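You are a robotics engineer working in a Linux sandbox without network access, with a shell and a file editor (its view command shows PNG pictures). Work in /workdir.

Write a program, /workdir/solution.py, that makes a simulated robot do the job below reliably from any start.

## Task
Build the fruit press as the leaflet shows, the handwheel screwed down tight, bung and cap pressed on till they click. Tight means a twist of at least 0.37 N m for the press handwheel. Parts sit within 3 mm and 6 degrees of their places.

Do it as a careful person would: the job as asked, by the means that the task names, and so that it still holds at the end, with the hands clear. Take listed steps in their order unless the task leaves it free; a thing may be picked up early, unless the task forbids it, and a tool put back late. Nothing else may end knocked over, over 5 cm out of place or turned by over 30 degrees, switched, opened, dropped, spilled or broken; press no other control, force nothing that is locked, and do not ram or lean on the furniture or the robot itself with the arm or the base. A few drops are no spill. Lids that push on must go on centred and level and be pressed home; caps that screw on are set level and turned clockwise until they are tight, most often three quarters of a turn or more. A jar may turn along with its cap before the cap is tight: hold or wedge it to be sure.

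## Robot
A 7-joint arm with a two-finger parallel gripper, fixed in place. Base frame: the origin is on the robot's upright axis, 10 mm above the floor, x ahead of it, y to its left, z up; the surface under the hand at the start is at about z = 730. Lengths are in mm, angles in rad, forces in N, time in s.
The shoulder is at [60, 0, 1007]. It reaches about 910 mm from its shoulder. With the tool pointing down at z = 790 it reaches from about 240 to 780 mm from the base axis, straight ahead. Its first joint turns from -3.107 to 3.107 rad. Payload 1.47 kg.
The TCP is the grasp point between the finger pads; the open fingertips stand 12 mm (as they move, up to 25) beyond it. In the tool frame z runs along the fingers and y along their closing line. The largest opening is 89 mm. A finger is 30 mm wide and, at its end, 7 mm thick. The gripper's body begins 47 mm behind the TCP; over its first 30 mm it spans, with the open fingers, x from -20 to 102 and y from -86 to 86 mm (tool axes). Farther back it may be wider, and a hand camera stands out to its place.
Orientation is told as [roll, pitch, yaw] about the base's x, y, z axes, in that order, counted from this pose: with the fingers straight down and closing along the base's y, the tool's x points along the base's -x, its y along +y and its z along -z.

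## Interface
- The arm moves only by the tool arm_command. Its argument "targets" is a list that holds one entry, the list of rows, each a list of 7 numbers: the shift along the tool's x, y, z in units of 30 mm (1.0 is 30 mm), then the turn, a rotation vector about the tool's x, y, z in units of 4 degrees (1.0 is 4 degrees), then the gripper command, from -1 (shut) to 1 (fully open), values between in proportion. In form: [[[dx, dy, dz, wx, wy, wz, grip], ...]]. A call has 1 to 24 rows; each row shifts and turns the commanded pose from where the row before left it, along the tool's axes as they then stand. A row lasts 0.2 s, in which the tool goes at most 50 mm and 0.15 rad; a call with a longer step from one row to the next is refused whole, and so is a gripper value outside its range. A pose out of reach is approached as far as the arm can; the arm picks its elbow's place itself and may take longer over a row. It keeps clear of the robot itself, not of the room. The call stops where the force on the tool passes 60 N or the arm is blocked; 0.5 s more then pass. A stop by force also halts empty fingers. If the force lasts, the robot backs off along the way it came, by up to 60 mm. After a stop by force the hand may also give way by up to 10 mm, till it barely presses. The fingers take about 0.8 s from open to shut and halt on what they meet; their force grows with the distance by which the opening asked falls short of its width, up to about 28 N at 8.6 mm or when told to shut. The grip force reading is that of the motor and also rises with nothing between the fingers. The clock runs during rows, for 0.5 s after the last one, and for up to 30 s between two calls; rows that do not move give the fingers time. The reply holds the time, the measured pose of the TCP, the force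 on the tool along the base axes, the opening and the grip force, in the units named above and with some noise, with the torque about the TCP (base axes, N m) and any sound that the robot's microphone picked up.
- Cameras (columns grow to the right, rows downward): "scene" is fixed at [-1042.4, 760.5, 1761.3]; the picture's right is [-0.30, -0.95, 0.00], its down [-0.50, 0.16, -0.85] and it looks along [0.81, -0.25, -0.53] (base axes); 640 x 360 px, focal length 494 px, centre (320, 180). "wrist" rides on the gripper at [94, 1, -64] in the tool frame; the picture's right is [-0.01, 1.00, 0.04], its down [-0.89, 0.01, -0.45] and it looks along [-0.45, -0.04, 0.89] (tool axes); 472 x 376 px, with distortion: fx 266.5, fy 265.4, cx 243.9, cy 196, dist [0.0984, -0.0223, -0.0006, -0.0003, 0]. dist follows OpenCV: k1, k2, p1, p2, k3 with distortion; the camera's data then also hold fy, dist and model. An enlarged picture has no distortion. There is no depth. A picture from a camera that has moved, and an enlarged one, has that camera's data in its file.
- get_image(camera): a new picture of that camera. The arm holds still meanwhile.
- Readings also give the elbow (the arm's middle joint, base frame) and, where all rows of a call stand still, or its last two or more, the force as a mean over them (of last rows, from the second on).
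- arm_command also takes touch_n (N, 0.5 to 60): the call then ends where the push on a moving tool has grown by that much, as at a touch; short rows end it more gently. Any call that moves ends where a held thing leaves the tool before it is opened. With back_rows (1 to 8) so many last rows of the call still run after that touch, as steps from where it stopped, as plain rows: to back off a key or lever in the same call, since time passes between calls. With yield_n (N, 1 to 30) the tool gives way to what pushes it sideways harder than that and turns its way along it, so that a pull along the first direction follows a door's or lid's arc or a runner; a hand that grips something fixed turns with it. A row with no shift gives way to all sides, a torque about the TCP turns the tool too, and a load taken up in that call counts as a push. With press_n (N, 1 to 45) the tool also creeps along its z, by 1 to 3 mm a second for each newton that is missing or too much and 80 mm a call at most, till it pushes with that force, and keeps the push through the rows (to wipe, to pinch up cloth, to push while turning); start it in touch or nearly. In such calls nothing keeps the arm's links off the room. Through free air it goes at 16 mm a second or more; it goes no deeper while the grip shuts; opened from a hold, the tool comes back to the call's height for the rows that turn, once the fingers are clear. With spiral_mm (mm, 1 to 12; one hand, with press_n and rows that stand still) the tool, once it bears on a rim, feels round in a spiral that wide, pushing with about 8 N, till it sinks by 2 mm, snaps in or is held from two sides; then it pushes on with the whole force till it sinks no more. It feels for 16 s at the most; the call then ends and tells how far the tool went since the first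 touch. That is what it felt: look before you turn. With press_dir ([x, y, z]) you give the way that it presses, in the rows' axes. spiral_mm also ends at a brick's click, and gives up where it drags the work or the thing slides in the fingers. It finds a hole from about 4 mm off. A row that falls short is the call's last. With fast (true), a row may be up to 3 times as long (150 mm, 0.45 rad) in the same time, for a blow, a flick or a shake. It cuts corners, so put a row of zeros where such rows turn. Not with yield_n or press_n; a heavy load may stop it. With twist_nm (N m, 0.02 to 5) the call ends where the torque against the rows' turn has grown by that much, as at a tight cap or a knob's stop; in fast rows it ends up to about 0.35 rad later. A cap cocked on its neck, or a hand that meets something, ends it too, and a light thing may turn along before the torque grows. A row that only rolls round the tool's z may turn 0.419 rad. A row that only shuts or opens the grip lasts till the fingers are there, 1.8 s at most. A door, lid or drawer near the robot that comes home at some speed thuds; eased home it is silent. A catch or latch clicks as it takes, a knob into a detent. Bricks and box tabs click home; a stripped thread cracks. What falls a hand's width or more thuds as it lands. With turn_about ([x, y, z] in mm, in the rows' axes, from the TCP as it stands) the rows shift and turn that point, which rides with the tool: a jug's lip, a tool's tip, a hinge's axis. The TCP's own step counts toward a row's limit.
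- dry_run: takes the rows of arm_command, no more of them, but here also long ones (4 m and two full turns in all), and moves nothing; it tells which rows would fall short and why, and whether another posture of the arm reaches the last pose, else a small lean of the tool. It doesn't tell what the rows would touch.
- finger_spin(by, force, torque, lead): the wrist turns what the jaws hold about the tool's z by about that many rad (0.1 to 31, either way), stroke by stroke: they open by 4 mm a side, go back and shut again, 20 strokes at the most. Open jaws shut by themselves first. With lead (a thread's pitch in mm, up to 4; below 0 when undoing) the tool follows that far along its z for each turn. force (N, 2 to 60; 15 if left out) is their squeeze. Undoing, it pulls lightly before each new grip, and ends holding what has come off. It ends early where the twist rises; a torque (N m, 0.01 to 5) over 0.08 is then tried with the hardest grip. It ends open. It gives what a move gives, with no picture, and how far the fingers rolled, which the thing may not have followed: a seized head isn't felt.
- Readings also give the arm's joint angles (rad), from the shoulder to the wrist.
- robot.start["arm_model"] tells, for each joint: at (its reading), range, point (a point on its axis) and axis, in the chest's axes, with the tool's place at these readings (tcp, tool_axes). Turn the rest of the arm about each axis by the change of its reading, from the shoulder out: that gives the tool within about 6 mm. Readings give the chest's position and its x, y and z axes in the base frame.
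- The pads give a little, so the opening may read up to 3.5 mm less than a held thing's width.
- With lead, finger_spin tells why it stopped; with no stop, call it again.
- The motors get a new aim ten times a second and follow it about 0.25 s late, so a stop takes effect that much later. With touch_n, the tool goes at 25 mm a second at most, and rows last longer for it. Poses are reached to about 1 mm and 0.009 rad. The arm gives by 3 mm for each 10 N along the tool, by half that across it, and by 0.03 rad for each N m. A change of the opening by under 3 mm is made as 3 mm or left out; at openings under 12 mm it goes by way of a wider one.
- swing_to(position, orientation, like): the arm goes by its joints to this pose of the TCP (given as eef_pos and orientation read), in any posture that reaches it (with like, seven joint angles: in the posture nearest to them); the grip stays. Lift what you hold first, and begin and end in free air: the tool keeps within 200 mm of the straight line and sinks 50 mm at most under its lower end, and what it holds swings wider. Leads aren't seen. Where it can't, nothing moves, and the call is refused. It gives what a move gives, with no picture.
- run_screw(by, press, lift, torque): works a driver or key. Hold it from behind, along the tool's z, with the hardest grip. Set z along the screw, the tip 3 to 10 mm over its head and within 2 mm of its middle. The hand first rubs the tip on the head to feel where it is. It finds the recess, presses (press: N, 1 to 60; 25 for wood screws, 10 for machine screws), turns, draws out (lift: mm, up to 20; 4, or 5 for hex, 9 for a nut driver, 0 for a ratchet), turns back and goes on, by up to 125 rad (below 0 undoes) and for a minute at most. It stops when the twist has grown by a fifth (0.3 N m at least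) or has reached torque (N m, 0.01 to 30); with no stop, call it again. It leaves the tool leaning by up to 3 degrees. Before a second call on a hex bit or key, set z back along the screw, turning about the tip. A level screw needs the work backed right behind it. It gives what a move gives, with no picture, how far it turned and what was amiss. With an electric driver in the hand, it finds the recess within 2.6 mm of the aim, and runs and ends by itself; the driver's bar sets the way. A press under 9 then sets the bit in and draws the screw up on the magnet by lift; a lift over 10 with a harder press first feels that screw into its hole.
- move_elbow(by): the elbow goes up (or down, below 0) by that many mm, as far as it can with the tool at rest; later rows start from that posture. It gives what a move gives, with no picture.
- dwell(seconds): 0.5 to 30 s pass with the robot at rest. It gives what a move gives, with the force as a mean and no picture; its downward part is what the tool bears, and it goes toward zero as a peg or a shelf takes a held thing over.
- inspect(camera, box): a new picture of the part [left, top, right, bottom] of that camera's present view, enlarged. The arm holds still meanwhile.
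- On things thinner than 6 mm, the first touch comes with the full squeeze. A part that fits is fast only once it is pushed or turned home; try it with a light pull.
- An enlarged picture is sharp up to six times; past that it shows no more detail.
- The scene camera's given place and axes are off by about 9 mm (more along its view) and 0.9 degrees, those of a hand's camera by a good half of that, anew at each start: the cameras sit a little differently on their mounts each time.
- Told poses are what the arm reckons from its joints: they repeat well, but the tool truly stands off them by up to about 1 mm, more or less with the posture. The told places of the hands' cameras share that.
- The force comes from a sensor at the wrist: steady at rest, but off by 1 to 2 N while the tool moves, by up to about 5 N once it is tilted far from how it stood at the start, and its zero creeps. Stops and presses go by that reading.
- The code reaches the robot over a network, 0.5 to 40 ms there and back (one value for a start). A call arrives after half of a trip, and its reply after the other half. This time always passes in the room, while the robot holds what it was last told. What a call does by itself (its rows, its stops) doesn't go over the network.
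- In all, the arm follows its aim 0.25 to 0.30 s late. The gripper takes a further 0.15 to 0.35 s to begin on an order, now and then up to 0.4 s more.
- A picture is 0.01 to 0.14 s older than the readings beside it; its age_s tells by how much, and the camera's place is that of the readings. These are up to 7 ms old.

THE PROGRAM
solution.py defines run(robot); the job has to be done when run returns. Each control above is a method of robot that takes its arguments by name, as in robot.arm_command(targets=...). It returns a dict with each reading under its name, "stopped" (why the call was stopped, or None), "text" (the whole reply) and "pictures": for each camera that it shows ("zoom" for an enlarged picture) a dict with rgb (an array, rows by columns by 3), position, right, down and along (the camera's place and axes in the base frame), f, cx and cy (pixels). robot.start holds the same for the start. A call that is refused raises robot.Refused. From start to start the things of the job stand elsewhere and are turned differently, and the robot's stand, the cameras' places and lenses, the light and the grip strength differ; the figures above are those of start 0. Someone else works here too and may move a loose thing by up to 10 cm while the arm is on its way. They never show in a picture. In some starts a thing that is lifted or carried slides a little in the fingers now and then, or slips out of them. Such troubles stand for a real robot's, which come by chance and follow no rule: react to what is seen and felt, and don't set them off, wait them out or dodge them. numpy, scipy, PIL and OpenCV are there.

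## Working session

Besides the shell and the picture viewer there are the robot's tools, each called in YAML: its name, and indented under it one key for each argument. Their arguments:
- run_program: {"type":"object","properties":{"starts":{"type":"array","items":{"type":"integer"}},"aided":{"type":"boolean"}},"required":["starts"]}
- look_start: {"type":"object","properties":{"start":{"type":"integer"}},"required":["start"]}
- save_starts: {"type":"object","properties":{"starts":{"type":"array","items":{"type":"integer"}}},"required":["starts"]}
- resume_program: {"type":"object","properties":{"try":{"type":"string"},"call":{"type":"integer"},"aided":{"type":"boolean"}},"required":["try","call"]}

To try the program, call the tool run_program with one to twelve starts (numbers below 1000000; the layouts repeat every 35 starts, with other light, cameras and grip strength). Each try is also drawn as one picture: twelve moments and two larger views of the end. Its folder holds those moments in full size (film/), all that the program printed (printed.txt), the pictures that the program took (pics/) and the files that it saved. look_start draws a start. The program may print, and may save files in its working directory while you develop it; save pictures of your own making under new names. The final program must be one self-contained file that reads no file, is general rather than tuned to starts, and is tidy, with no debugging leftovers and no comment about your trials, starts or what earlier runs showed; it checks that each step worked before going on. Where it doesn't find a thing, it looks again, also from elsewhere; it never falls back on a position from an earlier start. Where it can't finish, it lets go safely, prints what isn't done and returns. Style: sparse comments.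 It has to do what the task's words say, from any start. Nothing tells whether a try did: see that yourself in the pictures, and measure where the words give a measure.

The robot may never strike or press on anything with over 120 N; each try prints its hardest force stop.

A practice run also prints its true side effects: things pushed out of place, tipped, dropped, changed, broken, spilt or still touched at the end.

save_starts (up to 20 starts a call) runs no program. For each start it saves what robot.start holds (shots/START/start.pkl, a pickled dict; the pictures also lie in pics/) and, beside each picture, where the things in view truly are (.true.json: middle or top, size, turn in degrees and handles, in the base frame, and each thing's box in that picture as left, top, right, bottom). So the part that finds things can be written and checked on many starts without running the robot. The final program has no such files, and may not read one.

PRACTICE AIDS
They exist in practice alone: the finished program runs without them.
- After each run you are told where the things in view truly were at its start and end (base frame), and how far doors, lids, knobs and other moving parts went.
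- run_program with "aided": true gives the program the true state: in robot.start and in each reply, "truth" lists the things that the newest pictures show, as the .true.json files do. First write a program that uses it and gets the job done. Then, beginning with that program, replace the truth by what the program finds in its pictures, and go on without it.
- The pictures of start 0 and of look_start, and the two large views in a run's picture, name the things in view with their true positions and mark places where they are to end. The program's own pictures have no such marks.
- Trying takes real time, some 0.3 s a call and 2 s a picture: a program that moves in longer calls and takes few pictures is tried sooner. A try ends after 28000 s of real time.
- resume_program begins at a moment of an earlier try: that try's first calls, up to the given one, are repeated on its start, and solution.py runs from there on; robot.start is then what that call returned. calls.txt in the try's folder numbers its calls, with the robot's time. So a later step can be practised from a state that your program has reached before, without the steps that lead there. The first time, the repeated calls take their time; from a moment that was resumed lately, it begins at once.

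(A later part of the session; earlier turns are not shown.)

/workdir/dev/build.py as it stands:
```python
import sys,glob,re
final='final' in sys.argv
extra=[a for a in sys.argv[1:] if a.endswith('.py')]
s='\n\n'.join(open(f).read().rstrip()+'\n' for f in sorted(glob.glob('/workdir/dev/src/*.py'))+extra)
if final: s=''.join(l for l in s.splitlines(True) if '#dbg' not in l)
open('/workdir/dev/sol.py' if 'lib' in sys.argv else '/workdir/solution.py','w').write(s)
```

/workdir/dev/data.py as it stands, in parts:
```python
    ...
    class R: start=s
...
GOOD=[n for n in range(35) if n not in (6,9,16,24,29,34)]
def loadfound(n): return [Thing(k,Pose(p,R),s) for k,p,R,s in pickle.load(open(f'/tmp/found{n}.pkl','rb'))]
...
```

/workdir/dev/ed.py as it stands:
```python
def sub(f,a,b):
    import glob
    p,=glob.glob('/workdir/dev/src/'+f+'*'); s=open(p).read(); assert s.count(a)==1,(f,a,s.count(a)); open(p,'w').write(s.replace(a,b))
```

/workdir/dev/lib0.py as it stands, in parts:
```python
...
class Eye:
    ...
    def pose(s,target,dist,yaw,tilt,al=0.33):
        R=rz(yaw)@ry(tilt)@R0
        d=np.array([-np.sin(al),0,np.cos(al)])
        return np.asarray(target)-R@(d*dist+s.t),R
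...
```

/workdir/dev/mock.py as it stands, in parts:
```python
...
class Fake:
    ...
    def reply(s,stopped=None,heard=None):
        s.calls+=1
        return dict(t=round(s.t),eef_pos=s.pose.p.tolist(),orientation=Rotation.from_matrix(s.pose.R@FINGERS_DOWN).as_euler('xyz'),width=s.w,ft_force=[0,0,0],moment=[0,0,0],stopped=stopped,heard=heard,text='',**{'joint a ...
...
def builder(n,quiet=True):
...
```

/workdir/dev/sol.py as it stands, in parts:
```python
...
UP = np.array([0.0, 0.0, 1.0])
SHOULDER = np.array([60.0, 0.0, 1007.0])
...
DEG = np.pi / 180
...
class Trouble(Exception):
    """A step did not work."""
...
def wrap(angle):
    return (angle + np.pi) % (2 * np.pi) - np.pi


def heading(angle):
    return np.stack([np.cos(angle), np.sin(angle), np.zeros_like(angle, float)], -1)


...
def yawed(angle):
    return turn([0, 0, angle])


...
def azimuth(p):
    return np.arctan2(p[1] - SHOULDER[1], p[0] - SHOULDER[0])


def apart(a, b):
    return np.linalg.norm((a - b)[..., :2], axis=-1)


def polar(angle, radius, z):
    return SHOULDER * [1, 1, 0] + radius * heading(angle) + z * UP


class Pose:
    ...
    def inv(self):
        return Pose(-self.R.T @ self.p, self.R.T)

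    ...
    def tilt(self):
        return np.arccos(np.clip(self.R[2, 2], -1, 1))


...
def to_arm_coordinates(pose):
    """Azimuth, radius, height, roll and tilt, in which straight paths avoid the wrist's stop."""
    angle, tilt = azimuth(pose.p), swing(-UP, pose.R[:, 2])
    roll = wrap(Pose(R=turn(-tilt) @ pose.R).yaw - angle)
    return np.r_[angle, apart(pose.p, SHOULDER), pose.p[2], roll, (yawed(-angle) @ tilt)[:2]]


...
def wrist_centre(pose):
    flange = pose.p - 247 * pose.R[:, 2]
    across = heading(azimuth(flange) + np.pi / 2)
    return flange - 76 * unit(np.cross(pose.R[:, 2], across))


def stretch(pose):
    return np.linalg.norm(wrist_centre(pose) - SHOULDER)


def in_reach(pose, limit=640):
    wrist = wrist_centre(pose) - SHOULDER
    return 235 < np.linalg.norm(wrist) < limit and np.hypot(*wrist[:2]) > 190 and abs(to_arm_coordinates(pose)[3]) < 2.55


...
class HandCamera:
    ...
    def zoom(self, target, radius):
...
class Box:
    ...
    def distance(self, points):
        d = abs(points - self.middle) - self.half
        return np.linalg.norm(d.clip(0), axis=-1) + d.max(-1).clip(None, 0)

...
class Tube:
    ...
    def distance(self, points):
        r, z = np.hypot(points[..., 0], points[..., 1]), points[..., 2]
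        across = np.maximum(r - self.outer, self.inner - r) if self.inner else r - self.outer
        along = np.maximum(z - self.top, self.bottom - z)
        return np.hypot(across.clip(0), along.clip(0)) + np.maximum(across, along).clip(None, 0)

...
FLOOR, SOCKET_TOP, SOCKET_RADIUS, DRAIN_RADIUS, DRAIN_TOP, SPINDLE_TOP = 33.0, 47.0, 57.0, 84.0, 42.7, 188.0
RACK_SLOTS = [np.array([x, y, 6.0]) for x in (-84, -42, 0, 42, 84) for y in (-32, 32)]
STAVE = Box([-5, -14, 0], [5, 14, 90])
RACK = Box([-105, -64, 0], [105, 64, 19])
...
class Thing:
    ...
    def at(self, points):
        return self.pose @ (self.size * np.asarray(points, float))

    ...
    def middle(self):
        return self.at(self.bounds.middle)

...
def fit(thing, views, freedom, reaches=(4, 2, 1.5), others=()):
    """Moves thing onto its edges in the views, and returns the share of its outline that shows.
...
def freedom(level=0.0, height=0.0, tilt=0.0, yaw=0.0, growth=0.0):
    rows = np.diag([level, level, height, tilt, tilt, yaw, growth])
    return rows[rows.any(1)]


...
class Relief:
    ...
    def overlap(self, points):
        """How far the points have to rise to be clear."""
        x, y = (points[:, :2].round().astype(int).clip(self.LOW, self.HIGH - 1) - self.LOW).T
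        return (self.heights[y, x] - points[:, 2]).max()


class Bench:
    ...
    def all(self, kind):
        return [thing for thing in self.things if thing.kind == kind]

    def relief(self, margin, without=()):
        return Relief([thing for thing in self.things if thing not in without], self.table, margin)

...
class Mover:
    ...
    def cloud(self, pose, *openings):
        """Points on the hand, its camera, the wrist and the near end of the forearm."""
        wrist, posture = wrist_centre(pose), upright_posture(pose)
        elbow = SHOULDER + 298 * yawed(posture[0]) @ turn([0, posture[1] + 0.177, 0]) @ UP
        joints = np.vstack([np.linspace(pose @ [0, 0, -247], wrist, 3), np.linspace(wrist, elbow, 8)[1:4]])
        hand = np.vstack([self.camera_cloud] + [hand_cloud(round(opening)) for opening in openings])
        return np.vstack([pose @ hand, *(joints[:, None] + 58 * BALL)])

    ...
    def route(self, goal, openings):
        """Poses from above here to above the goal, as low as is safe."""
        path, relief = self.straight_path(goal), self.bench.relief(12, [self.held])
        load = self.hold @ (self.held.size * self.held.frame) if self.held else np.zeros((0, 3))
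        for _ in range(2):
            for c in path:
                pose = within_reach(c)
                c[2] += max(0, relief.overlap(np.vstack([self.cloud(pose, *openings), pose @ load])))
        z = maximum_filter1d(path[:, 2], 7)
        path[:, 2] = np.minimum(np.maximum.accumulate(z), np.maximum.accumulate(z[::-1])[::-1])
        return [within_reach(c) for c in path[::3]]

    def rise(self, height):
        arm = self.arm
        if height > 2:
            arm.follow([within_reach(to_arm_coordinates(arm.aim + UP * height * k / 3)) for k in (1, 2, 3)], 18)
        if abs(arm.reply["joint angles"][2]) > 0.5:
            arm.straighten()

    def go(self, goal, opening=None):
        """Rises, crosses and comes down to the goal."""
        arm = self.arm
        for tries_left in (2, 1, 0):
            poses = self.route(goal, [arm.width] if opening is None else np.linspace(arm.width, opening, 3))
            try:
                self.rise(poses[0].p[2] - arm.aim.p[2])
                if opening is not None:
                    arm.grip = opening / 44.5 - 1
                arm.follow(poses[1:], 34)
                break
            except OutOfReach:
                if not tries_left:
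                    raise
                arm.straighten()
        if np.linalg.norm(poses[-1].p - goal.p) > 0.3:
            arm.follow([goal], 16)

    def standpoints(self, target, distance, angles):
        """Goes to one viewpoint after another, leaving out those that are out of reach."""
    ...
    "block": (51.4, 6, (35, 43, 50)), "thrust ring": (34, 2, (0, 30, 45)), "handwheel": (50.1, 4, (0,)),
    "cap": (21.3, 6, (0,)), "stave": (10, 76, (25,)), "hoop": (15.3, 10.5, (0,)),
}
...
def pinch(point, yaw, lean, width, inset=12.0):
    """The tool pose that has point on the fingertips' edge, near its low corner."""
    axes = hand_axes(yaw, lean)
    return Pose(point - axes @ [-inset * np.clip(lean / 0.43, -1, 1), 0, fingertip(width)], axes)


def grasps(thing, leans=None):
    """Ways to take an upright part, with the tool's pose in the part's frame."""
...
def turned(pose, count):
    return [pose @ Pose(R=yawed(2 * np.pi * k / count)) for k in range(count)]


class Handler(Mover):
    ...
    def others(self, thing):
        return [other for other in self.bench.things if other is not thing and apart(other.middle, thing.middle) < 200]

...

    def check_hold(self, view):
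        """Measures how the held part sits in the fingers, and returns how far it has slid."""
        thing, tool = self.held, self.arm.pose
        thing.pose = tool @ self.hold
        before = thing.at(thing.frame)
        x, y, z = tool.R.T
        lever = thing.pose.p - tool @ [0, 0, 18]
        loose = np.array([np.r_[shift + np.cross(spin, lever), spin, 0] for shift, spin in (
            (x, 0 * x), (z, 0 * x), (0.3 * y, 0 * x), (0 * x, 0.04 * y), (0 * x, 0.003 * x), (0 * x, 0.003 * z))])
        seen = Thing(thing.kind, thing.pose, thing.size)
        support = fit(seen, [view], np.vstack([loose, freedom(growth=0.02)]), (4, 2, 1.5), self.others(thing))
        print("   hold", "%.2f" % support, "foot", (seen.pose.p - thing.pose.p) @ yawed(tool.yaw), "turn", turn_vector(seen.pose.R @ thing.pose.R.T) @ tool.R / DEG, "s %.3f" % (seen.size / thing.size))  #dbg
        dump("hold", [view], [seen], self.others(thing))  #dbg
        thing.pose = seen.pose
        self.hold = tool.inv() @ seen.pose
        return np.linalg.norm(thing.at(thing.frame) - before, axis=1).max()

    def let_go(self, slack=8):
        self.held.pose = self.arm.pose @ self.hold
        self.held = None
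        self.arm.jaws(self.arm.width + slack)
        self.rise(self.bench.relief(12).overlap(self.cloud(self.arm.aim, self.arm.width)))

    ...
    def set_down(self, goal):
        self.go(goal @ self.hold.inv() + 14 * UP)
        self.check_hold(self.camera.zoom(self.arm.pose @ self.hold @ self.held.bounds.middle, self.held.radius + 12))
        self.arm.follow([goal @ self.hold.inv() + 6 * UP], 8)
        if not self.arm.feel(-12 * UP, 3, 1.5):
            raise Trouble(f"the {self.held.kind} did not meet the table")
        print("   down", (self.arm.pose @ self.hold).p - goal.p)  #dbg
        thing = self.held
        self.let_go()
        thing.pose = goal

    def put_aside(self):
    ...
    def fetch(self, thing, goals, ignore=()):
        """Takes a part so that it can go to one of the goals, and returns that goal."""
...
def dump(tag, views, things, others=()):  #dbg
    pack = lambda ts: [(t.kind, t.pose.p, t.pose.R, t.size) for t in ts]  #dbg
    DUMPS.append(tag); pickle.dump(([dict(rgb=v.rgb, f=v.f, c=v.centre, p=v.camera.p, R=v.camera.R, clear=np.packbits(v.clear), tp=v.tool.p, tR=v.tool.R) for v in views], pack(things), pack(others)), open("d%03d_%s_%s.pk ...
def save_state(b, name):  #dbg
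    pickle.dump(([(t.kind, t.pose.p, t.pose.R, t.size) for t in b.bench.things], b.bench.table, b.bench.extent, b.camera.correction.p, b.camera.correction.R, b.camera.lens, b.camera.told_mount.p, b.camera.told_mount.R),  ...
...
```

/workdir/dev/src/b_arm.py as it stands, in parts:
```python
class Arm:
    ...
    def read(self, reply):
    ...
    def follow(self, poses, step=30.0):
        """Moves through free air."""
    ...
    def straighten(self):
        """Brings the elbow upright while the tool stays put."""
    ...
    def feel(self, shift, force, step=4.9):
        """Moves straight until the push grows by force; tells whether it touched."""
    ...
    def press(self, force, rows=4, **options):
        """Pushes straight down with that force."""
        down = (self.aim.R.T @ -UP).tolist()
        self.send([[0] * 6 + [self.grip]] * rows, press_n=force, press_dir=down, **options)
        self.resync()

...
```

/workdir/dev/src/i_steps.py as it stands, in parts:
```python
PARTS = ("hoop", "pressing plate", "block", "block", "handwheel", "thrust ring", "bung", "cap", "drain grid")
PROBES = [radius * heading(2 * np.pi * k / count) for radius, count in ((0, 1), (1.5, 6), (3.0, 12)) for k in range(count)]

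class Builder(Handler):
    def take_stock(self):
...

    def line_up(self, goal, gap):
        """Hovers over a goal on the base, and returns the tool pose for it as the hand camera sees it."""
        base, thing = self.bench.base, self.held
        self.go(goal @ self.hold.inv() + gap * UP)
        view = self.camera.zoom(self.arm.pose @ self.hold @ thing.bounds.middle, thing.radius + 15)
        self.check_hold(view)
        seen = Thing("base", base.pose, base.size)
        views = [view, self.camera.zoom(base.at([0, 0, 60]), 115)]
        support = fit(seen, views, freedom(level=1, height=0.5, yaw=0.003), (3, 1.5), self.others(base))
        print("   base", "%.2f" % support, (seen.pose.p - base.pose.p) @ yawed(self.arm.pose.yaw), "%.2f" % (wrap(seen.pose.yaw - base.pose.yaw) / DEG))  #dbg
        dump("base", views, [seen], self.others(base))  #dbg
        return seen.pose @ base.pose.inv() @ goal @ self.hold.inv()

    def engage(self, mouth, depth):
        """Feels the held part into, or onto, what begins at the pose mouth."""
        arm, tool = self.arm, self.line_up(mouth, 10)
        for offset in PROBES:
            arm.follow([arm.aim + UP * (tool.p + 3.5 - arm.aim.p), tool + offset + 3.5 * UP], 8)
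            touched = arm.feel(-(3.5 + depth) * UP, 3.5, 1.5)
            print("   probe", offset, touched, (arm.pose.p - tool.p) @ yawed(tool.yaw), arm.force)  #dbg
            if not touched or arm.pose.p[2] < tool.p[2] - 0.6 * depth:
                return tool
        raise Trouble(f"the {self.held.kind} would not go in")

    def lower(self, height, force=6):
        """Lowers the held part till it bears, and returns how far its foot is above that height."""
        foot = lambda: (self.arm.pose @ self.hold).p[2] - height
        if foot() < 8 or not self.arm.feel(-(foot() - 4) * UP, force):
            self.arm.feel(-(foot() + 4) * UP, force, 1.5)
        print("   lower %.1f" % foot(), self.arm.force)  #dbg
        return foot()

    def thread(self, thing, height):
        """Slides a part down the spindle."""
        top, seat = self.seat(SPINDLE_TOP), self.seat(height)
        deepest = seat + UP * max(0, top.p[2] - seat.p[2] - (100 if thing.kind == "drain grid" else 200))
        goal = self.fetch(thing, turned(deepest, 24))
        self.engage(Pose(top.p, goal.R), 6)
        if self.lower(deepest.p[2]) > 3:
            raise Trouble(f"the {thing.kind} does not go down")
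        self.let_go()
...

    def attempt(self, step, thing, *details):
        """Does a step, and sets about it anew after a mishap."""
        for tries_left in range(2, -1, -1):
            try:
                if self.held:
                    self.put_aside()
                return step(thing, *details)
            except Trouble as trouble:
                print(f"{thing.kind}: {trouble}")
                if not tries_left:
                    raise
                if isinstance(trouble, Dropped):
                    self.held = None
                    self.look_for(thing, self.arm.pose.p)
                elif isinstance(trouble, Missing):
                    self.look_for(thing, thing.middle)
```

View /tmp/z.png

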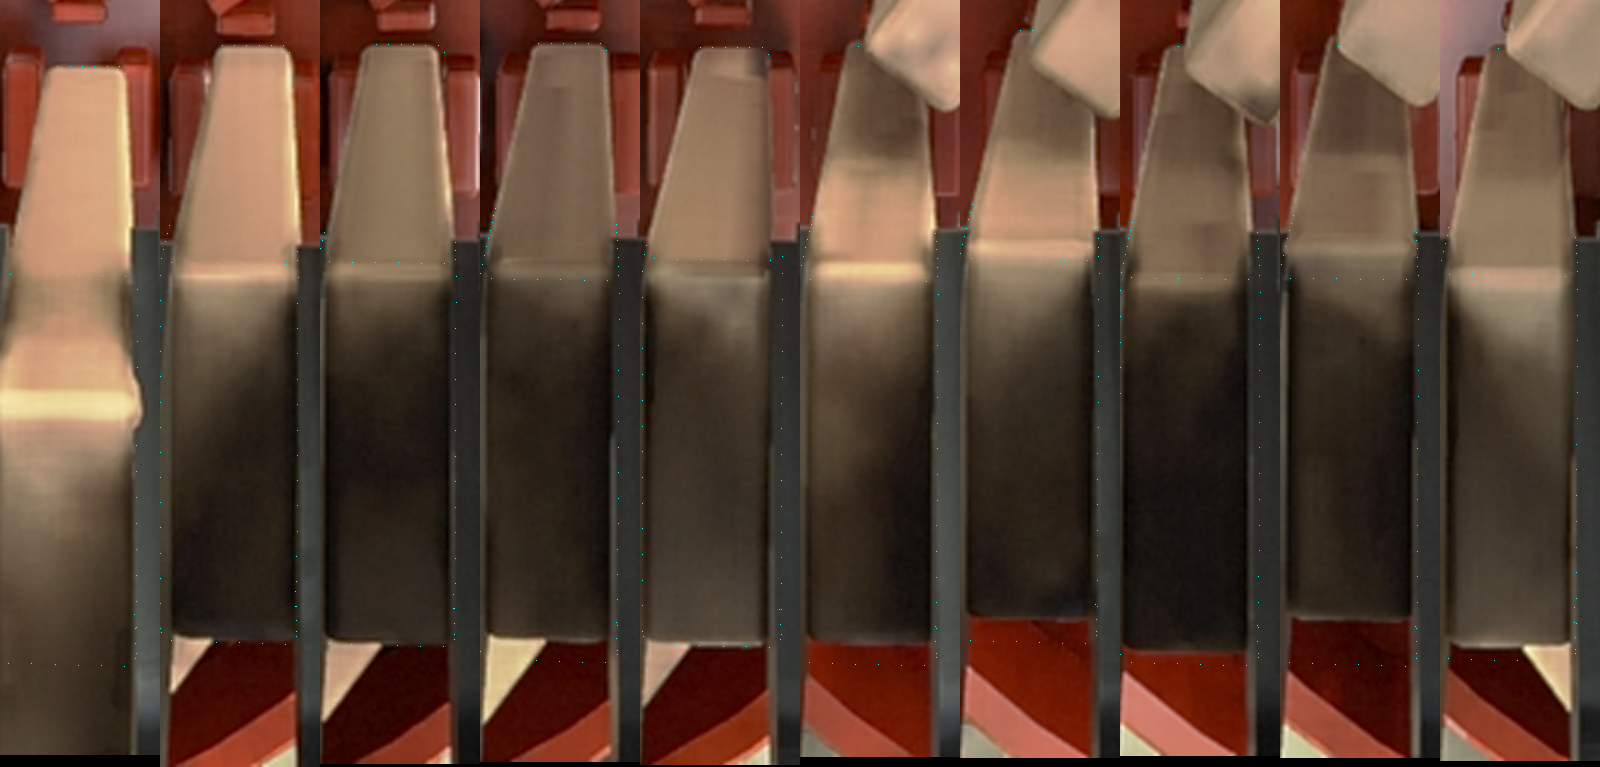

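```bash
cd /workdir
python3 - <<'E'
import sys; sys.path.insert(0,'dev')
from ed import sub
sub('d_','STAVE = Box([-5, -14, 0], [5, 14, 90])','STAVE = Box([-4.7, -13.7, 0.3], [4.7, 13.7, 89.7])')
sub('g_','''        if abs(arm.reply["joint angles"][2]) > 0.5:
            arm.straighten()

''','''
    def load(self):
        return self.hold @ (self.held.size * self.held.frame) if self.held else np.zeros((0, 3))

    def untwist(self):
        """Straightens the arm's posture, well above everything since the tool sways meanwhile."""
        arm, bench = self.arm, self.bench
        points = np.vstack([self.cloud(arm.aim, arm.width), arm.aim @ self.load()])
        print("   untwist", arm.reply["joint angles"])  #dbg
        self.rise(50 + max(bench.relief(18, [self.held]).overlap(points), bench.table + 200 - points[:, 2].min()))
        arm.straighten()

''')
sub('g_','''        load = self.hold @ (self.held.size * self.held.frame) if self.held else np.zeros((0, 3))
''','')
sub('g_','pose @ load]','pose @ self.load()]')
sub('g_','''        for tries_left in (2, 1, 0):
            poses''','''        if abs(arm.reply["joint angles"][2]) > 1.2:
            self.untwist()
        for tries_left in (2, 1, 0):
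            poses''')
sub('g_','''                    raise
                arm.straighten()''','''                    raise
                self.untwist()''')
sub('h_','''    def check_hold(self, view):
        """Measures how the held part sits in the fingers, and returns how far it has slid."""
        thing, tool = self.held, self.arm.pose
        thing.pose = tool @ self.hold
        before = thing.at(thing.frame)
''','''    def check_hold(self):
        """Measures how the held part sits in the fingers."""
        thing, tool = self.held, self.arm.pose
        thing.pose = tool @ self.hold
        view = self.camera.zoom(thing.middle, thing.radius + 15)
''')
sub('h_','''(0 * x, 0.003 * x), (0 * x, 0.003 * z))])''','''(0 * x, sag * x), (0 * x, 0.003 * z))])''')
sub('h_','''        lever = thing.pose.p - tool @ [0, 0, 18]
''','''        lever, sag = thing.pose.p - tool @ [0, 0, 18], 0.03 if thing.kind == "hoop" else 0.003
''')
sub('h_','''freedom(growth=0.02)]), (4, 2, 1.5)''','''freedom(growth=0.01)]), (6, 3, 1.5)''')
sub('h_','''        return np.linalg.norm(thing.at(thing.frame) - before, axis=1).max()
''','')
sub('h_','''self.check_hold(self.camera.zoom(self.arm.pose @ self.hold @ self.held.bounds.middle, self.held.radius + 12))''','self.check_hold()')
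sub('h_','''    def let_go(self, slack=8):
        self.held.pose = self.arm.pose @ self.hold
        self.held = None
''','''    def let_go(self, pose, slack=8):
        self.held.pose, self.held = pose, None
''')
sub('h_','''        thing = self.held
        self.let_go()
        thing.pose = goal
''','''        self.let_go(goal)
''')
sub('h_','"hoop": (15.3, 10.5, (0,))','"hoop": (15.3, 14.5, (0,))')
p='dev/src/i_steps.py'; s=open(p).read()
a=s.index('    def line_up'); b=s.index('    def attempt')
s=s[:a]+'''    def line_up(self, goal, gap):
        """Hovers over a goal on the base, and returns the tool pose for it as the hand camera sees it."""
        base = self.bench.base
        self.go(goal @ self.hold.inv() + gap * UP)
        self.check_hold()
        seen = Thing("base", base.pose, base.size)
        views = [self.camera.zoom(base.at([0, 0, 60]), 115)]
        support = fit(seen, views, freedom(level=1, height=0.3, yaw=0.003), (3, 1.5), self.others(base))
        print("   base", "%.2f" % support, (seen.pose.p - base.pose.p) @ yawed(self.arm.pose.yaw), "%.2f" % (wrap(seen.pose.yaw - base.pose.yaw) / DEG))  #dbg
        dump("base", views, [seen], self.others(base))  #dbg
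        return seen.pose @ base.pose.inv() @ goal @ self.hold.inv()

    def engage(self, mouth, depth, force, gap=10):
        """Feels the held part into, or onto, what begins at the pose mouth."""
        arm = self.arm
        for offsets in PROBES:
            tool = self.line_up(mouth, gap)
            arm.follow([tool + gap * UP, tool + 8 * UP], 14)
            for offset in offsets:
                arm.follow([tool + offset + 3.5 * UP], 5)
                touched = arm.feel(-(3.5 + depth) * UP, force, 1.2)
                print("   probe", offset, touched, (arm.pose.p - tool.p) @ yawed(tool.yaw), arm.force)  #dbg
                if not touched or arm.pose.p[2] < tool.p[2] - 0.6 * depth:
                    return tool
                arm.follow([tool + offset + 3.5 * UP], 8)
        raise Trouble(f"the {self.held.kind} would not go in")

    def lower(self, height, force=6):
        """Lowers the held part till it bears, and returns how far its foot is above that height."""
        foot = lambda: (self.arm.pose @ self.hold).p[2] - height
        if foot() < 8 or not self.arm.feel(-(foot() - 4) * UP, force):
            self.arm.feel(-(foot() + 4) * UP, force, 1.5)
        print("   lower %.1f" % foot(), self.arm.force)  #dbg
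        return foot()

    def thread(self, thing, height):
        """Slides a part down the spindle."""
        top, seat = self.seat(SPINDLE_TOP), self.seat(height)
        deepest = seat + UP * max(0, top.p[2] - seat.p[2] - (100 if thing.kind == "drain grid" else 200))
        goal = self.fetch(thing, turned(deepest, 24))
        self.engage(Pose(top.p, goal.R), 6, 5)
        if self.lower(deepest.p[2]) > 3:
            raise Trouble(f"the {thing.kind} does not go down")
        self.let_go(Pose(seat.p, goal.R))

    def set_stave(self, thing, socket):
        seat = self.seat(FLOOR, SOCKET_RADIUS, socket * np.pi / 5)
        goal = self.fetch(thing, turned(seat, 2), self.bench.all("stave"))
        self.engage(goal + (SOCKET_TOP - FLOOR) * thing.size * UP, 7, 8, 88)
        if self.lower(seat.p[2], 5) > 3:
            raise Trouble("the stave does not go down")
        self.let_go(goal)

    def set_hoop(self, thing):
        goal = self.fetch(thing, turned(self.seat(105.5), 20), self.bench.all("stave"))
        self.engage(Pose(self.seat(123).p, goal.R), 7, 4)
        if self.lower(goal.p[2] + 3, 3) > 4:
            raise Trouble("the hoop does not go down")
        self.let_go(goal, 5)

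    def set_bung(self, thing):
        mouth = self.seat(DRAIN_TOP, DRAIN_RADIUS)
        goal = self.fetch(thing, turned(mouth + -9 * UP, 24))
        tool = self.line_up(Pose(mouth.p, goal.R), 10)
        self.arm.follow([tool + 3.5 * UP], 8)
        self.arm.feel(-12 * UP, 4, 1.5)
        for force in (10, 20, 30, 45, 1):
            self.arm.press(force)
            print("   press", force, self.arm.pose.p - tool.p, self.arm.force, self.arm.reply["stopped"])  #dbg
        self.let_go(goal)

'''+s[b:]
s=s.replace('PROBES = [radius * heading(2 * np.pi * k / count) for radius, count in ((0, 1), (1.5, 6), (3.0, 12)) for k in range(count)]','PROBES = [radius * heading(2 * np.pi * np.arange(count) / count) for radius, count in ((0, 1), (0, 1), (1.4, 6), (2.8, 12))]')
open(p,'w').write(s)
E
cat > dev/e12.py <<'E'
def run(robot):
    b=Builder(robot); t0=time.time()
    b.take_stock(); save_state(b,'state.pkl'); B=b.bench
    def say(x): print(x,b.arm.reply['t'],round(time.time()-t0),b.arm.reply['joint angles'][:3]); save_state(b,x+'.pkl')
    def peek():
        for _ in b.standpoints(B.base.at([0,0,123]),230,[(0,0)]): dump('peek',[b.camera.zoom(B.base.at([0,0,123]),85)],B.all('stave')+B.all('hoop'),B.things)
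    try:
        say('bung'); b.attempt(b.set_bung,B.all('bung')[0])
        say('grid'); b.attempt(b.thread,B.all('drain grid')[0],FLOOR)
        for k,st in enumerate(B.all('stave')):
            say('stave'); b.attempt(b.set_stave,st,k)
        peek(); say('hoop'); b.attempt(b.set_hoop,B.all('hoop')[0]); peek()
        say('plate'); b.attempt(b.thread,B.all('pressing plate')[0],49)
        for k,st in enumerate(B.all('block')):
            say('block'); b.attempt(b.thread,st,109+20*k)
        say('ring'); b.attempt(b.thread,B.all('thrust ring')[0],149); peek()
        say('wheel')
    except Trouble as t: print('FAILED',t)
    print(' '*2900)
E
cat > /tmp/m.py <<'E'
import sys; sys.path.insert(0,'/workdir/dev')
from mock import *
for n in (map(int,sys.argv[1:]) if sys.argv[1:] else GOOD):
  b,r=builder(n,not sys.argv[1:]); B=b.bench; t0=time.time(); out=[]
  steps=[(b.set_bung,B.all('bung')[0]),(b.thread,B.all('drain grid')[0],FLOOR)]+[(b.set_stave,st,k) for k,st in enumerate(B.all('stave'))]+[(b.set_hoop,B.all('hoop')[0]),(b.thread,B.all('pressing plate')[0],49)]+[(b.thread,st,109+20*k) for k,st in enumerate(B.all('block'))]+[(b.thread,B.all('thrust ring')[0],149),(b.thread,B.all('handwheel')[0],157),(b.thread,B.all('cap')[0],175)]
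  for f,*a in steps:
    k=len(r.takes)
    try: f(*a)
    except Trouble as t: out.append('FAIL '+str(t)); b.held=None
    if len(r.takes)-k>1: out.append(f'{a[0].kind}x{len(r.takes)-k}')
  print(n,round(r.t),r.calls,round(time.time()-t0),round(r.worst),out,flush=True)
E
python3 dev/build.py dev/e12.py && python3 -c "import solution" && timeout 560 python3 /tmp/m.py
```

```text
0 472 352 8 597 ['bungx3']
1 475 371 11 632 ['FAIL no grip was found for the bung', 'bungx4', 'handwheelx2']
2 453 358 9 643 ['bungx3', 'handwheelx2']
3 708 727 19 633 ['FAIL no grip was found for the bung', 'bungx4', 'FAIL no grip was found for the stave', 'stavex4', 'FAIL no grip was found for the stave', 'stavex4', 'FAIL no grip was found for the stave', 'stavex4', 'FAIL no grip was found for the stave', 'stavex4', 'FAIL no grip was found for the stave', 'stavex4', 'FAIL no grip was found for the stave', 'stavex4', 'FAIL no grip was found for the stave', 'stavex4', 'FAIL no grip was found for the stave', 'stavex4', 'FAIL no grip was found for the stave', 'stavex4', 'FAIL no grip was found for the stave', 'stavex4', 'FAIL no grip was found for the hoop', 'hoopx4', 'FAIL the hand cannot get at the handwheel']
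4 438 334 7 569 ['bungx2']
5 683 659 21 611 ['bungx2', 'FAIL no grip was found for the stave', 'stavex4', 'FAIL no grip was found for the stave', 'stavex4', 'FAIL no grip was found for the stave', 'stavex4', 'FAIL no grip was found for the stave', 'stavex4', 'FAIL no grip was found for the stave', 'stavex4', 'FAIL no grip was found for the stave', 'stavex4', 'FAIL no grip was found for the stave', 'stavex4', 'FAIL no grip was found for the stave', 'stavex4', 'FAIL no grip was found for the pressing plate', 'pressing platex4']
7 485 397 21 631 ['FAIL no grip was found for the bung', 'bungx4', 'FAIL no grip was found for the pressing plate', 'pressing platex4', 'capx2']
8 445 365 15 619 ['bungx2', 'FAIL no grip was found for the pressing plate', 'pressing platex4']
10 450 383 18 610 ['FAIL no grip was found for the bung', 'bungx4', 'FAIL no grip was found for the pressing plate', 'pressing platex4']
11 453 348 7 594 ['bungx2', 'capx2']
12 448 361 15 624 ['bungx3', 'FAIL no grip was found for the pressing plate', 'pressing platex4', 'FAIL the hand cannot get at the handwheel']
13 442 335 7 633 ['bungx2']
14 439 369 20 570 ['FAIL no grip was found for the bung', 'bungx4', 'FAIL no grip was found for the pressing plate', 'pressing platex4', 'FAIL the hand cannot get at the handwheel']
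15 470 387 17 593 ['FAIL no grip was found for the bung', 'bungx4', 'FAIL no grip was found for the pressing plate', 'pressing platex4']
17 595 546 20 641 ['bungx2', 'FAIL no grip was found for the stave', 'stavex4', 'FAIL no grip was found for the stave', 'stavex4', 'FAIL no grip was found for the stave', 'stavex4', 'FAIL no grip was found for the stave', 'stavex4', 'FAIL no grip was found for the stave', 'stavex4', 'FAIL no grip was found for the pressing plate', 'pressing platex4']
18 469 368 17 560 ['bungx2', 'FAIL no grip was found for the pressing plate', 'pressing platex4']
19 463 359 10 633 ['FAIL no grip was found for the bung', 'bungx4']
20 455 368 16 635 ['bungx2', 'FAIL no grip was found for the pressing plate', 'pressing platex4']
21 456 352 10 608 ['FAIL no grip was found for the bung', 'bungx4']
22 722 747 31 632 ['FAIL no grip was found for the bung', 'bungx4', 'FAIL no grip was found for the stave', 'stavex4', 'FAIL no grip was found for the stave', 'stavex4', 'FAIL no grip was found for the stave', 'stavex4', 'FAIL no grip was found for the stave', 'stavex4', 'FAIL no grip was found for the stave', 'stavex4', 'FAIL no grip was found for the stave', 'stavex4', 'FAIL no grip was found for the stave', 'stavex4', 'FAIL no grip was found for the stave', 'stavex4', 'FAIL no grip was found for the stave', 'stavex4', 'FAIL no grip was found for the stave', 'stavex4', 'FAIL no grip was found for the pressing plate', 'pressing platex4']
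23 448 367 12 598 ['FAIL no grip was found for the bung', 'bungx4', 'stavex2']
25 479 368 19 625 ['bungx2', 'FAIL no grip was found for the pressing plate', 'pressing platex4']
26 452 367 18 577 ['bungx2', 'FAIL no grip was found for the pressing plate', 'pressing platex4']
27 429 348 17 652 ['FAIL the hand cannot get at the bung', 'FAIL no grip was found for the pressing plate', 'pressing platex4', 'capx2']
28 472 399 19 610 ['FAIL no grip was found for the bung', 'bungx4', 'FAIL no grip was found for the pressing plate', 'pressing platex4', 'handwheelx2']
30 454 357 11 618 ['FAIL no grip was found for the bung', 'bungx4']
31 436 352 11 579 ['FAIL no grip was found for the bung', 'bungx4']
32 448 368 17 600 ['bungx2', 'FAIL no grip was found for the pressing plate', 'pressing platex4']
33 482 412 20 601 ['FAIL no grip was found for the bung', 'bungx4', 'stavex2', 'FAIL no grip was found for the pressing plate', 'pressing platex4', 'handwheelx2']
```

```bash
cd /workdir && cat > /tmp/t.py <<'E'
import sys; sys.path.insert(0,'/workdir/dev')
from mock import *
def diag(b,thing,goals,ignore=()):
    B=b.bench; rel=B.relief(0,[thing,*ignore]); best=(99,None); seen=set(); nre=0
    for g in list(grasps(thing))[::2]:
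        key=round(g.tool.R[2,2],2)
        if key in seen: continue
        seen.add(key)
        for goal in goals:
            p=goal@g.tool
            if not in_reach(p):
                if len(goals)==2: print('      unreach',to_arm_coordinates(p),round(stretch(p)),round(apart(wrist_centre(p),SHOULDER)))
                continue
            nre+=1; c=b.cloud(p,g.width,g.width+7); o=rel.overlap(c)
            if o<best[0]:
                k=np.argmax([rel.overlap(q[None]) for q in c]); best=(o,p.inv()@c[k],min([t for t in B.things if t is not thing],key=lambda t:t.distance(c[k][None])[0]).kind,B.base.pose.inv()@c[k],key)
    print('  ',thing.kind,nre,'%.1f'%best[0],*best[1:])
for n in (1,3,5,7,10,17,22):
    b,r=builder(n); B=b.bench; print(n,round(B.size,3),round(apart(B.base.pose.p,SHOULDER)),round(wrap(B.base.pose.yaw-azimuth(B.base.pose.p))/DEG))
    diag(b,B.all('bung')[0],turned(b.seat(DRAIN_TOP,DRAIN_RADIUS)+-9*UP,24))
    for k,st in enumerate(B.all('stave')):
        if k<3: diag(b,st,turned(b.seat(FLOOR,SOCKET_RADIUS,k*np.pi/5),2),B.all('stave'))
        st.pose=b.seat(FLOOR,SOCKET_RADIUS,k*np.pi/5)
    B.all('hoop')[0].pose=b.seat(105.5)
    diag(b,B.all('pressing plate')[0],turned(b.seat(49),24))
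print([(n,round(apart(loadfound(n)[0].pose.p,SHOULDER)),round(loadfound(n)[0].size,2)) for n in GOOD])
E
python3 /tmp/t.py
```

```text
1 1.023 551 174
   bung 20 -2.5 [ 7.5 17.5 25.5] base [103.6  -7.1  55.2] -1.0
   stave 2 -60.6 [-11.2  -8.5  25.5] base [ 49.8  -6.1 108.7] -0.91
   stave 2 -59.3 [-15.    8.5  25.5] stave [ 59.7  31.6 107.1] -0.91
      unreach [ -0.2 536.2 883.    2.8   0.1   0.4] 582 567
   stave 1 -60.6 [-11.2  -8.5  25.5] stave [ 21.2  45.5 108.7] -0.91
   pressing plate 39 -0.3 [-17.  -47.5 -21.8] hoop [-55.3  11.9 129.2] -0.82
3 0.983 628 -151
   bung 19 -2.0 [15.  10.  25.5] base [99.6 -5.8 52.6] -1.0
   stave 2 0.7 [ 23. -53. -45.] base [  3.   -4.9 182.6] -0.91
      unreach [  0.8 612.5 863.6   2.8   0.2   0.4] 651 642
   stave 1 0.7 [ 23. -53. -45.] base [  5.3  -2.2 182.6] -0.91
      unreach [  0.8 647.2 863.6  -2.9  -0.1   0.4] 688 679
   stave 1 0.7 [ 23. -53. -45.] base [  5.6   1.4 182.6] -0.91
   pressing plate 30 1.4 [-17.  -46.5 -17.9] hoop [-53.1  12.7 122.4] -0.82
5 0.989 472 -169
   bung 19 -2.1 [11.2 17.  25.5] base [101.4  -9.1  53. ] -1.0
   stave 2 0.9 [ 23. -53. -45.] base [  3.4  -4.9 183.4] -0.91
   stave 2 1.0 [ 23. -53. -45.] base [  5.6  -1.9 183.4] -0.91
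      unreach [  0.3 475.  875.7   3.1   0.    0.4] 525 510
   stave 1 0.9 [ 23. -53. -45.] base [  5.7   1.7 183.4] -0.91
   pressing plate 38 1.6 [-17.   46.5 -17.9] hoop [ 26.  -47.9 123. ] -0.82
7 0.957 557 143
   bung 19 -1.7 [ 15.  -17.   25.5] base [95.4 17.  51. ] -1.0
   stave 2 -1.2 [ 23.  53. -45.] base [  1.6   4.9 179.9] -0.91
   stave 2 -1.3 [ 23. -53. -45.] base [  4.1  -3.  179.9] -0.91
   stave 2 -1.2 [ 23.  53. -45.] base [ -4.2   3.  179.9] -0.91
   pressing plate 38 0.5 [-17.  -46.  -17.8] hoop [-28.5  46.  120.1] -0.82
10 0.954 617 -158
   bung 20 -1.7 [11.2 17.  25.5] base [ 95.4 -13.5  50.8] -1.0
   stave 2 -1.5 [ 23. -53. -45.] base [  1.4  -4.9 179.5] -0.91
      unreach [  0.1 595.8 875.7   2.7   0.2   0.4] 633 621
   stave 1 -1.5 [ 23. -53. -45.] base [  4.   -3.1 179.5] -0.91
      unreach [  0.1 629.7 875.7  -3.   -0.1   0.4] 675 664
   stave 1 -1.5 [ 23. -53. -45.] base [  5.1  -0.2 179.5] -0.91
   pressing plate 32 0.4 [-17.  -46.  -17.8] hoop [-52.7  12.4 119.8] -0.82
17 1.005 585 -127
   bung 19 -2.3 [ 15.  -17.5  25.5] base [99.4 17.5 54. ] -1.0
      unreach [  0.5 557.5 872.1   2.6   0.2   0.4] 590 578
   stave 1 2.2 [ 23. -53. -45.] base [  4.3  -4.9 185. ] -0.91
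      unreach [  0.5 592.8 872.1  -3.1  -0.    0.4] 640 628
   stave 1 2.2 [ 23. -53. -45.] base [  6.3  -1.4 185. ] -0.91
      unreach [  0.6 624.3 872.1  -2.5  -0.3   0.3] 649 638
   stave 1 2.1 [ 23. -53. -45.] base [  6.    2.6 185. ] -0.91
   pressing plate 34 1.9 [-17. -47. -18.] hoop [ 53.4 -13.1 124.5] -0.82
22 0.988 545 -173
   bung 20 -2.1 [11.2 13.5 25.5] base [99.5 -6.1 52.9] -1.0
   stave 2 0.7 [ 23. -53. -45.] base [  3.3  -4.9 183.2] -0.91
   stave 2 0.9 [ 23. -53. -45.] base [  5.5  -2.  183.2] -0.91
      unreach [  0.2 543.1 876.6   3.    0.    0.4] 592 578
   stave 1 1.2 [ 23. -53. -45.] base [  5.7   1.7 183.2] -0.91
   pressing plate 40 1.6 [-17.  -46.5 -17.9] hoop [-47.9  26.  122.9] -0.82
[(0, 494, np.float64(1.02)), (1, 551, np.float64(1.02)), (2, 564, np.float64(0.93)), (3, 628, np.float64(0.98)), (4, 524, np.float64(0.94)), (5, 472, np.float64(0.99)), (7, 557, np.float64(0.96)), (8, 508, np.float64(0.95)), (10, 617, np.float64(0.95)), (11, 443, np.float64(0.94)), (12, 594, np.float64(0.96)), (13, 531, np.float64(0.94)), (14, 496, np.float64(0.96)), (15, 566, np.float64(0.96)), (17, 585, np.float64(1.0)), (18, 482, np.float64(0.95)), (19, 523, np.float64(1.02)), (20, 586, np.float64(0.95)), (21, 492, np.float64(0.94)), (22, 545, np.float64(0.99)), (23, 554, np.float64(0.93)), (25, 495, np.float64(0.97)), (26, 531, np.float64(0.94)), (27, 589, np.float64(0.96)), (28, 608, np.float64(0.95)), (30, 526, np.float64(1.01)), (31, 528, np.float64(0.93)), (32, 585, np.float64(0.97)), (33, 421, np.float64(0.95))]
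```

```bash
cd /workdir && cat > /tmp/t.py <<'E'
import sys; sys.path.insert(0,'/workdir/dev')
from mock import *
for n in (1,10,27):
    b,r=builder(n,False); B=b.bench; print(n,B.table); t=B.all('bung')[0]
    sol.print=lambda *a: 'plan' in a[0] and print(*a,t.pose.tilt.round(1))
    try: b.set_bung(t)
    except Trouble as e: print(e)
    print(sorted([(round(o.distance(t.middle[None])[0]),o.kind) for o in b.others(t)])[:3],apart(t.middle,SHOULDER),wrap(np.arctan2(*t.pose.R[1::-1,2])-azimuth(t.middle)))
for n in (12,14):
    b,r=builder(n,False); B=b.bench; t=B.all('handwheel')[0]
    print(sorted([(round(o.distance(t.middle[None])[0]),o.kind) for o in b.others(t)])[:3],apart(t.middle,SHOULDER))
for tz in (730,749):
  for lean,h in ((57,2),(45,2),(-33,28),(-45,28),(0,5)):
    print(tz,lean,[ (lambda R:(R[0],R[-1]) if R else None)([R for R in range(200,950,10) for p in [pinch(polar(0,R,tz+h),roll,lean*DEG,20,15)] if in_reach(p) and b.cloud(p,20)[:,2].min()>tz+1]) for roll in (0,.8,1.6,2.4)])
E
python3 /tmp/t.py
```

```text
1 746.7651575121433
   plan 2.4 [  0.1 347.  774.3  -0.8   0.   -0. ] [  0.3 595.1 774.3   0.    0.   -0. ] 1.6
   plan 2.3 [  0.3 595.1 774.3   0.    0.   -0. ] [  0.3 595.1 774.3   0.    0.   -0. ] 1.6
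   plan 2.3 [  0.3 595.1 774.3   0.    0.   -0. ] [  0.3 595.1 774.3   0.    0.   -0. ] 1.6
   plan 2.3 [  0.3 595.1 774.3   0.    0.   -0. ] [  0.3 595.1 774.3   0.    0.   -0. ] 1.6
no grip was found for the bung
[(88, 'cap'), (90, 'rack'), (109, 'stave')] 591.1972743610527 0.0
10 747.1082177522244
   plan 2.6 [  0.4 434.6 778.7  -1.2  -0.5  -0.2] [  0.5 429.4 778.7  -0.   -0.   -0.5] 1.6
   plan 2.3 [  0.5 429.4 778.7   0.    0.   -0.5] [  0.5 429.4 778.7   0.    0.   -0.5] 1.6
   plan 2.3 [  0.5 429.4 778.7   0.    0.   -0.5] [  0.5 429.4 778.7   0.    0.   -0.5] 1.6
   plan 2.3 [  0.5 429.4 778.7   0.    0.   -0.5] [  0.5 429.4 778.7   0.    0.   -0.5] 1.6
no grip was found for the bung
[(86, 'thrust ring'), (107, 'stave'), (139, 'stave')] 425.5744072687433 0.0
27 735.3239915644699
the hand cannot get at the bung
[(50, 'base'), (60, 'cap'), (160, 'stave')] 719.9191127183453 -1.7945987684646818
[(88, 'drain grid'), (157, 'block')] 813.048545476221
[(99, 'pressing plate'), (158, 'cap')] 676.2523416288026
730 57 [(460, 870), (380, 810), (200, 660), (200, 500)]
730 45 [(440, 860), (390, 810), (230, 680), (200, 550)]
730 -33 [(200, 560), (200, 600), (290, 700), (400, 800)]
730 -45 [(200, 510), (200, 550), (250, 690), (410, 820)]
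730 0 [(320, 710), (320, 710), (320, 710), (320, 710)]
749 57 [(460, 880), (390, 810), (200, 660), (200, 500)]
749 45 [(450, 860), (400, 810), (240, 680), (200, 550)]
749 -33 [(200, 560), (200, 600), (280, 700), (400, 800)]
749 -45 [(200, 510), (200, 550), (250, 690), (410, 820)]
749 0 [(320, 710), (320, 710), (320, 710), (320, 710)]
```

```bash
cd /workdir && python3 - <<'E'
import sys; sys.path.insert(0,'dev')
from ed import sub
sub('d_','Box([-23, -53, -45], [23, 53, -80])','Box([-21, -50, -46], [21, 50, -80])')
sub('h_','yawed(azimuth(spot) + yaw)','yawed(azimuth(spot) + np.pi + yaw)')
sub('i_','turned(seat, 2), self.bench.all("stave"))','turned(seat, 2), [self.bench.base, *self.bench.all("stave")])')
sub('i_','20), self.bench.all("stave"))','20), [self.bench.base, *self.bench.all("stave")])')
sub('i_','''deepest = seat + UP * max(0, top.p[2] - seat.p[2] - (100 if thing.kind == "drain grid" else 200))''','''deepest = {"drain grid": top + -100 * UP, "pressing plate": seat + 6 * UP}.get(thing.kind, seat)''')
sub('i_','''    def lower(self, height, force=6):''','''    def lower(self, height, force, beyond=4):''')
sub('i_','''-(foot() + 4) * UP''','''-(foot() + beyond) * UP''')
sub('i_','''self.lower(deepest.p[2]) > 3''','''self.lower(deepest.p[2], 6, 4 * (deepest is seat)) > 3''')
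E
python3 dev/build.py dev/e12.py && python3 -c "import solution" && timeout 560 python3 /tmp/m.py
```

```text
0 484 364 10 617 ['bungx4']
1 478 371 11 632 ['FAIL no grip was found for the bung', 'bungx4', 'handwheelx2']
2 453 356 9 606 ['bungx3', 'handwheelx2']
3 439 340 9 640 ['bungx3', 'hoopx2', 'FAIL the hand cannot get at the handwheel']
4 434 333 7 569 ['bungx2']
5 443 335 6 611 ['bungx2']
7 473 359 10 631 ['bungx3', 'capx2']
8 427 332 6 561 ['bungx2']
10 446 344 8 610 ['bungx3']
11 448 347 7 594 ['bungx2', 'capx2']
12 431 329 7 624 ['bungx3', 'FAIL the hand cannot get at the handwheel']
13 438 334 6 633 ['bungx2']
14 426 327 7 572 ['bungx3', 'FAIL the hand cannot get at the handwheel']
15 451 353 6 593 ['FAIL no grip was found for the bung', 'bungx4']
17 442 330 6 632 ['bungx2']
18 449 334 6 560 ['bungx2']
19 453 358 8 633 ['FAIL no grip was found for the bung', 'bungx4']
20 437 334 6 635 ['bungx2']
21 447 351 9 608 ['FAIL no grip was found for the bung', 'bungx4']
22 443 334 6 615 ['bungx2']
23 458 357 8 610 ['bungx3', 'stavex2']
25 454 335 6 625 ['bungx2']
26 433 334 6 577 ['bungx2']
27 411 313 6 640 ['FAIL the hand cannot get at the bung', 'capx2']
28 458 357 7 610 ['bungx3', 'handwheelx2']
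30 447 357 9 616 ['FAIL no grip was found for the bung', 'bungx4']
31 451 345 7 639 ['bungx3']
32 431 335 6 600 ['bungx2']
33 476 371 7 629 ['bungx3', 'stavex2', 'handwheelx2']
```

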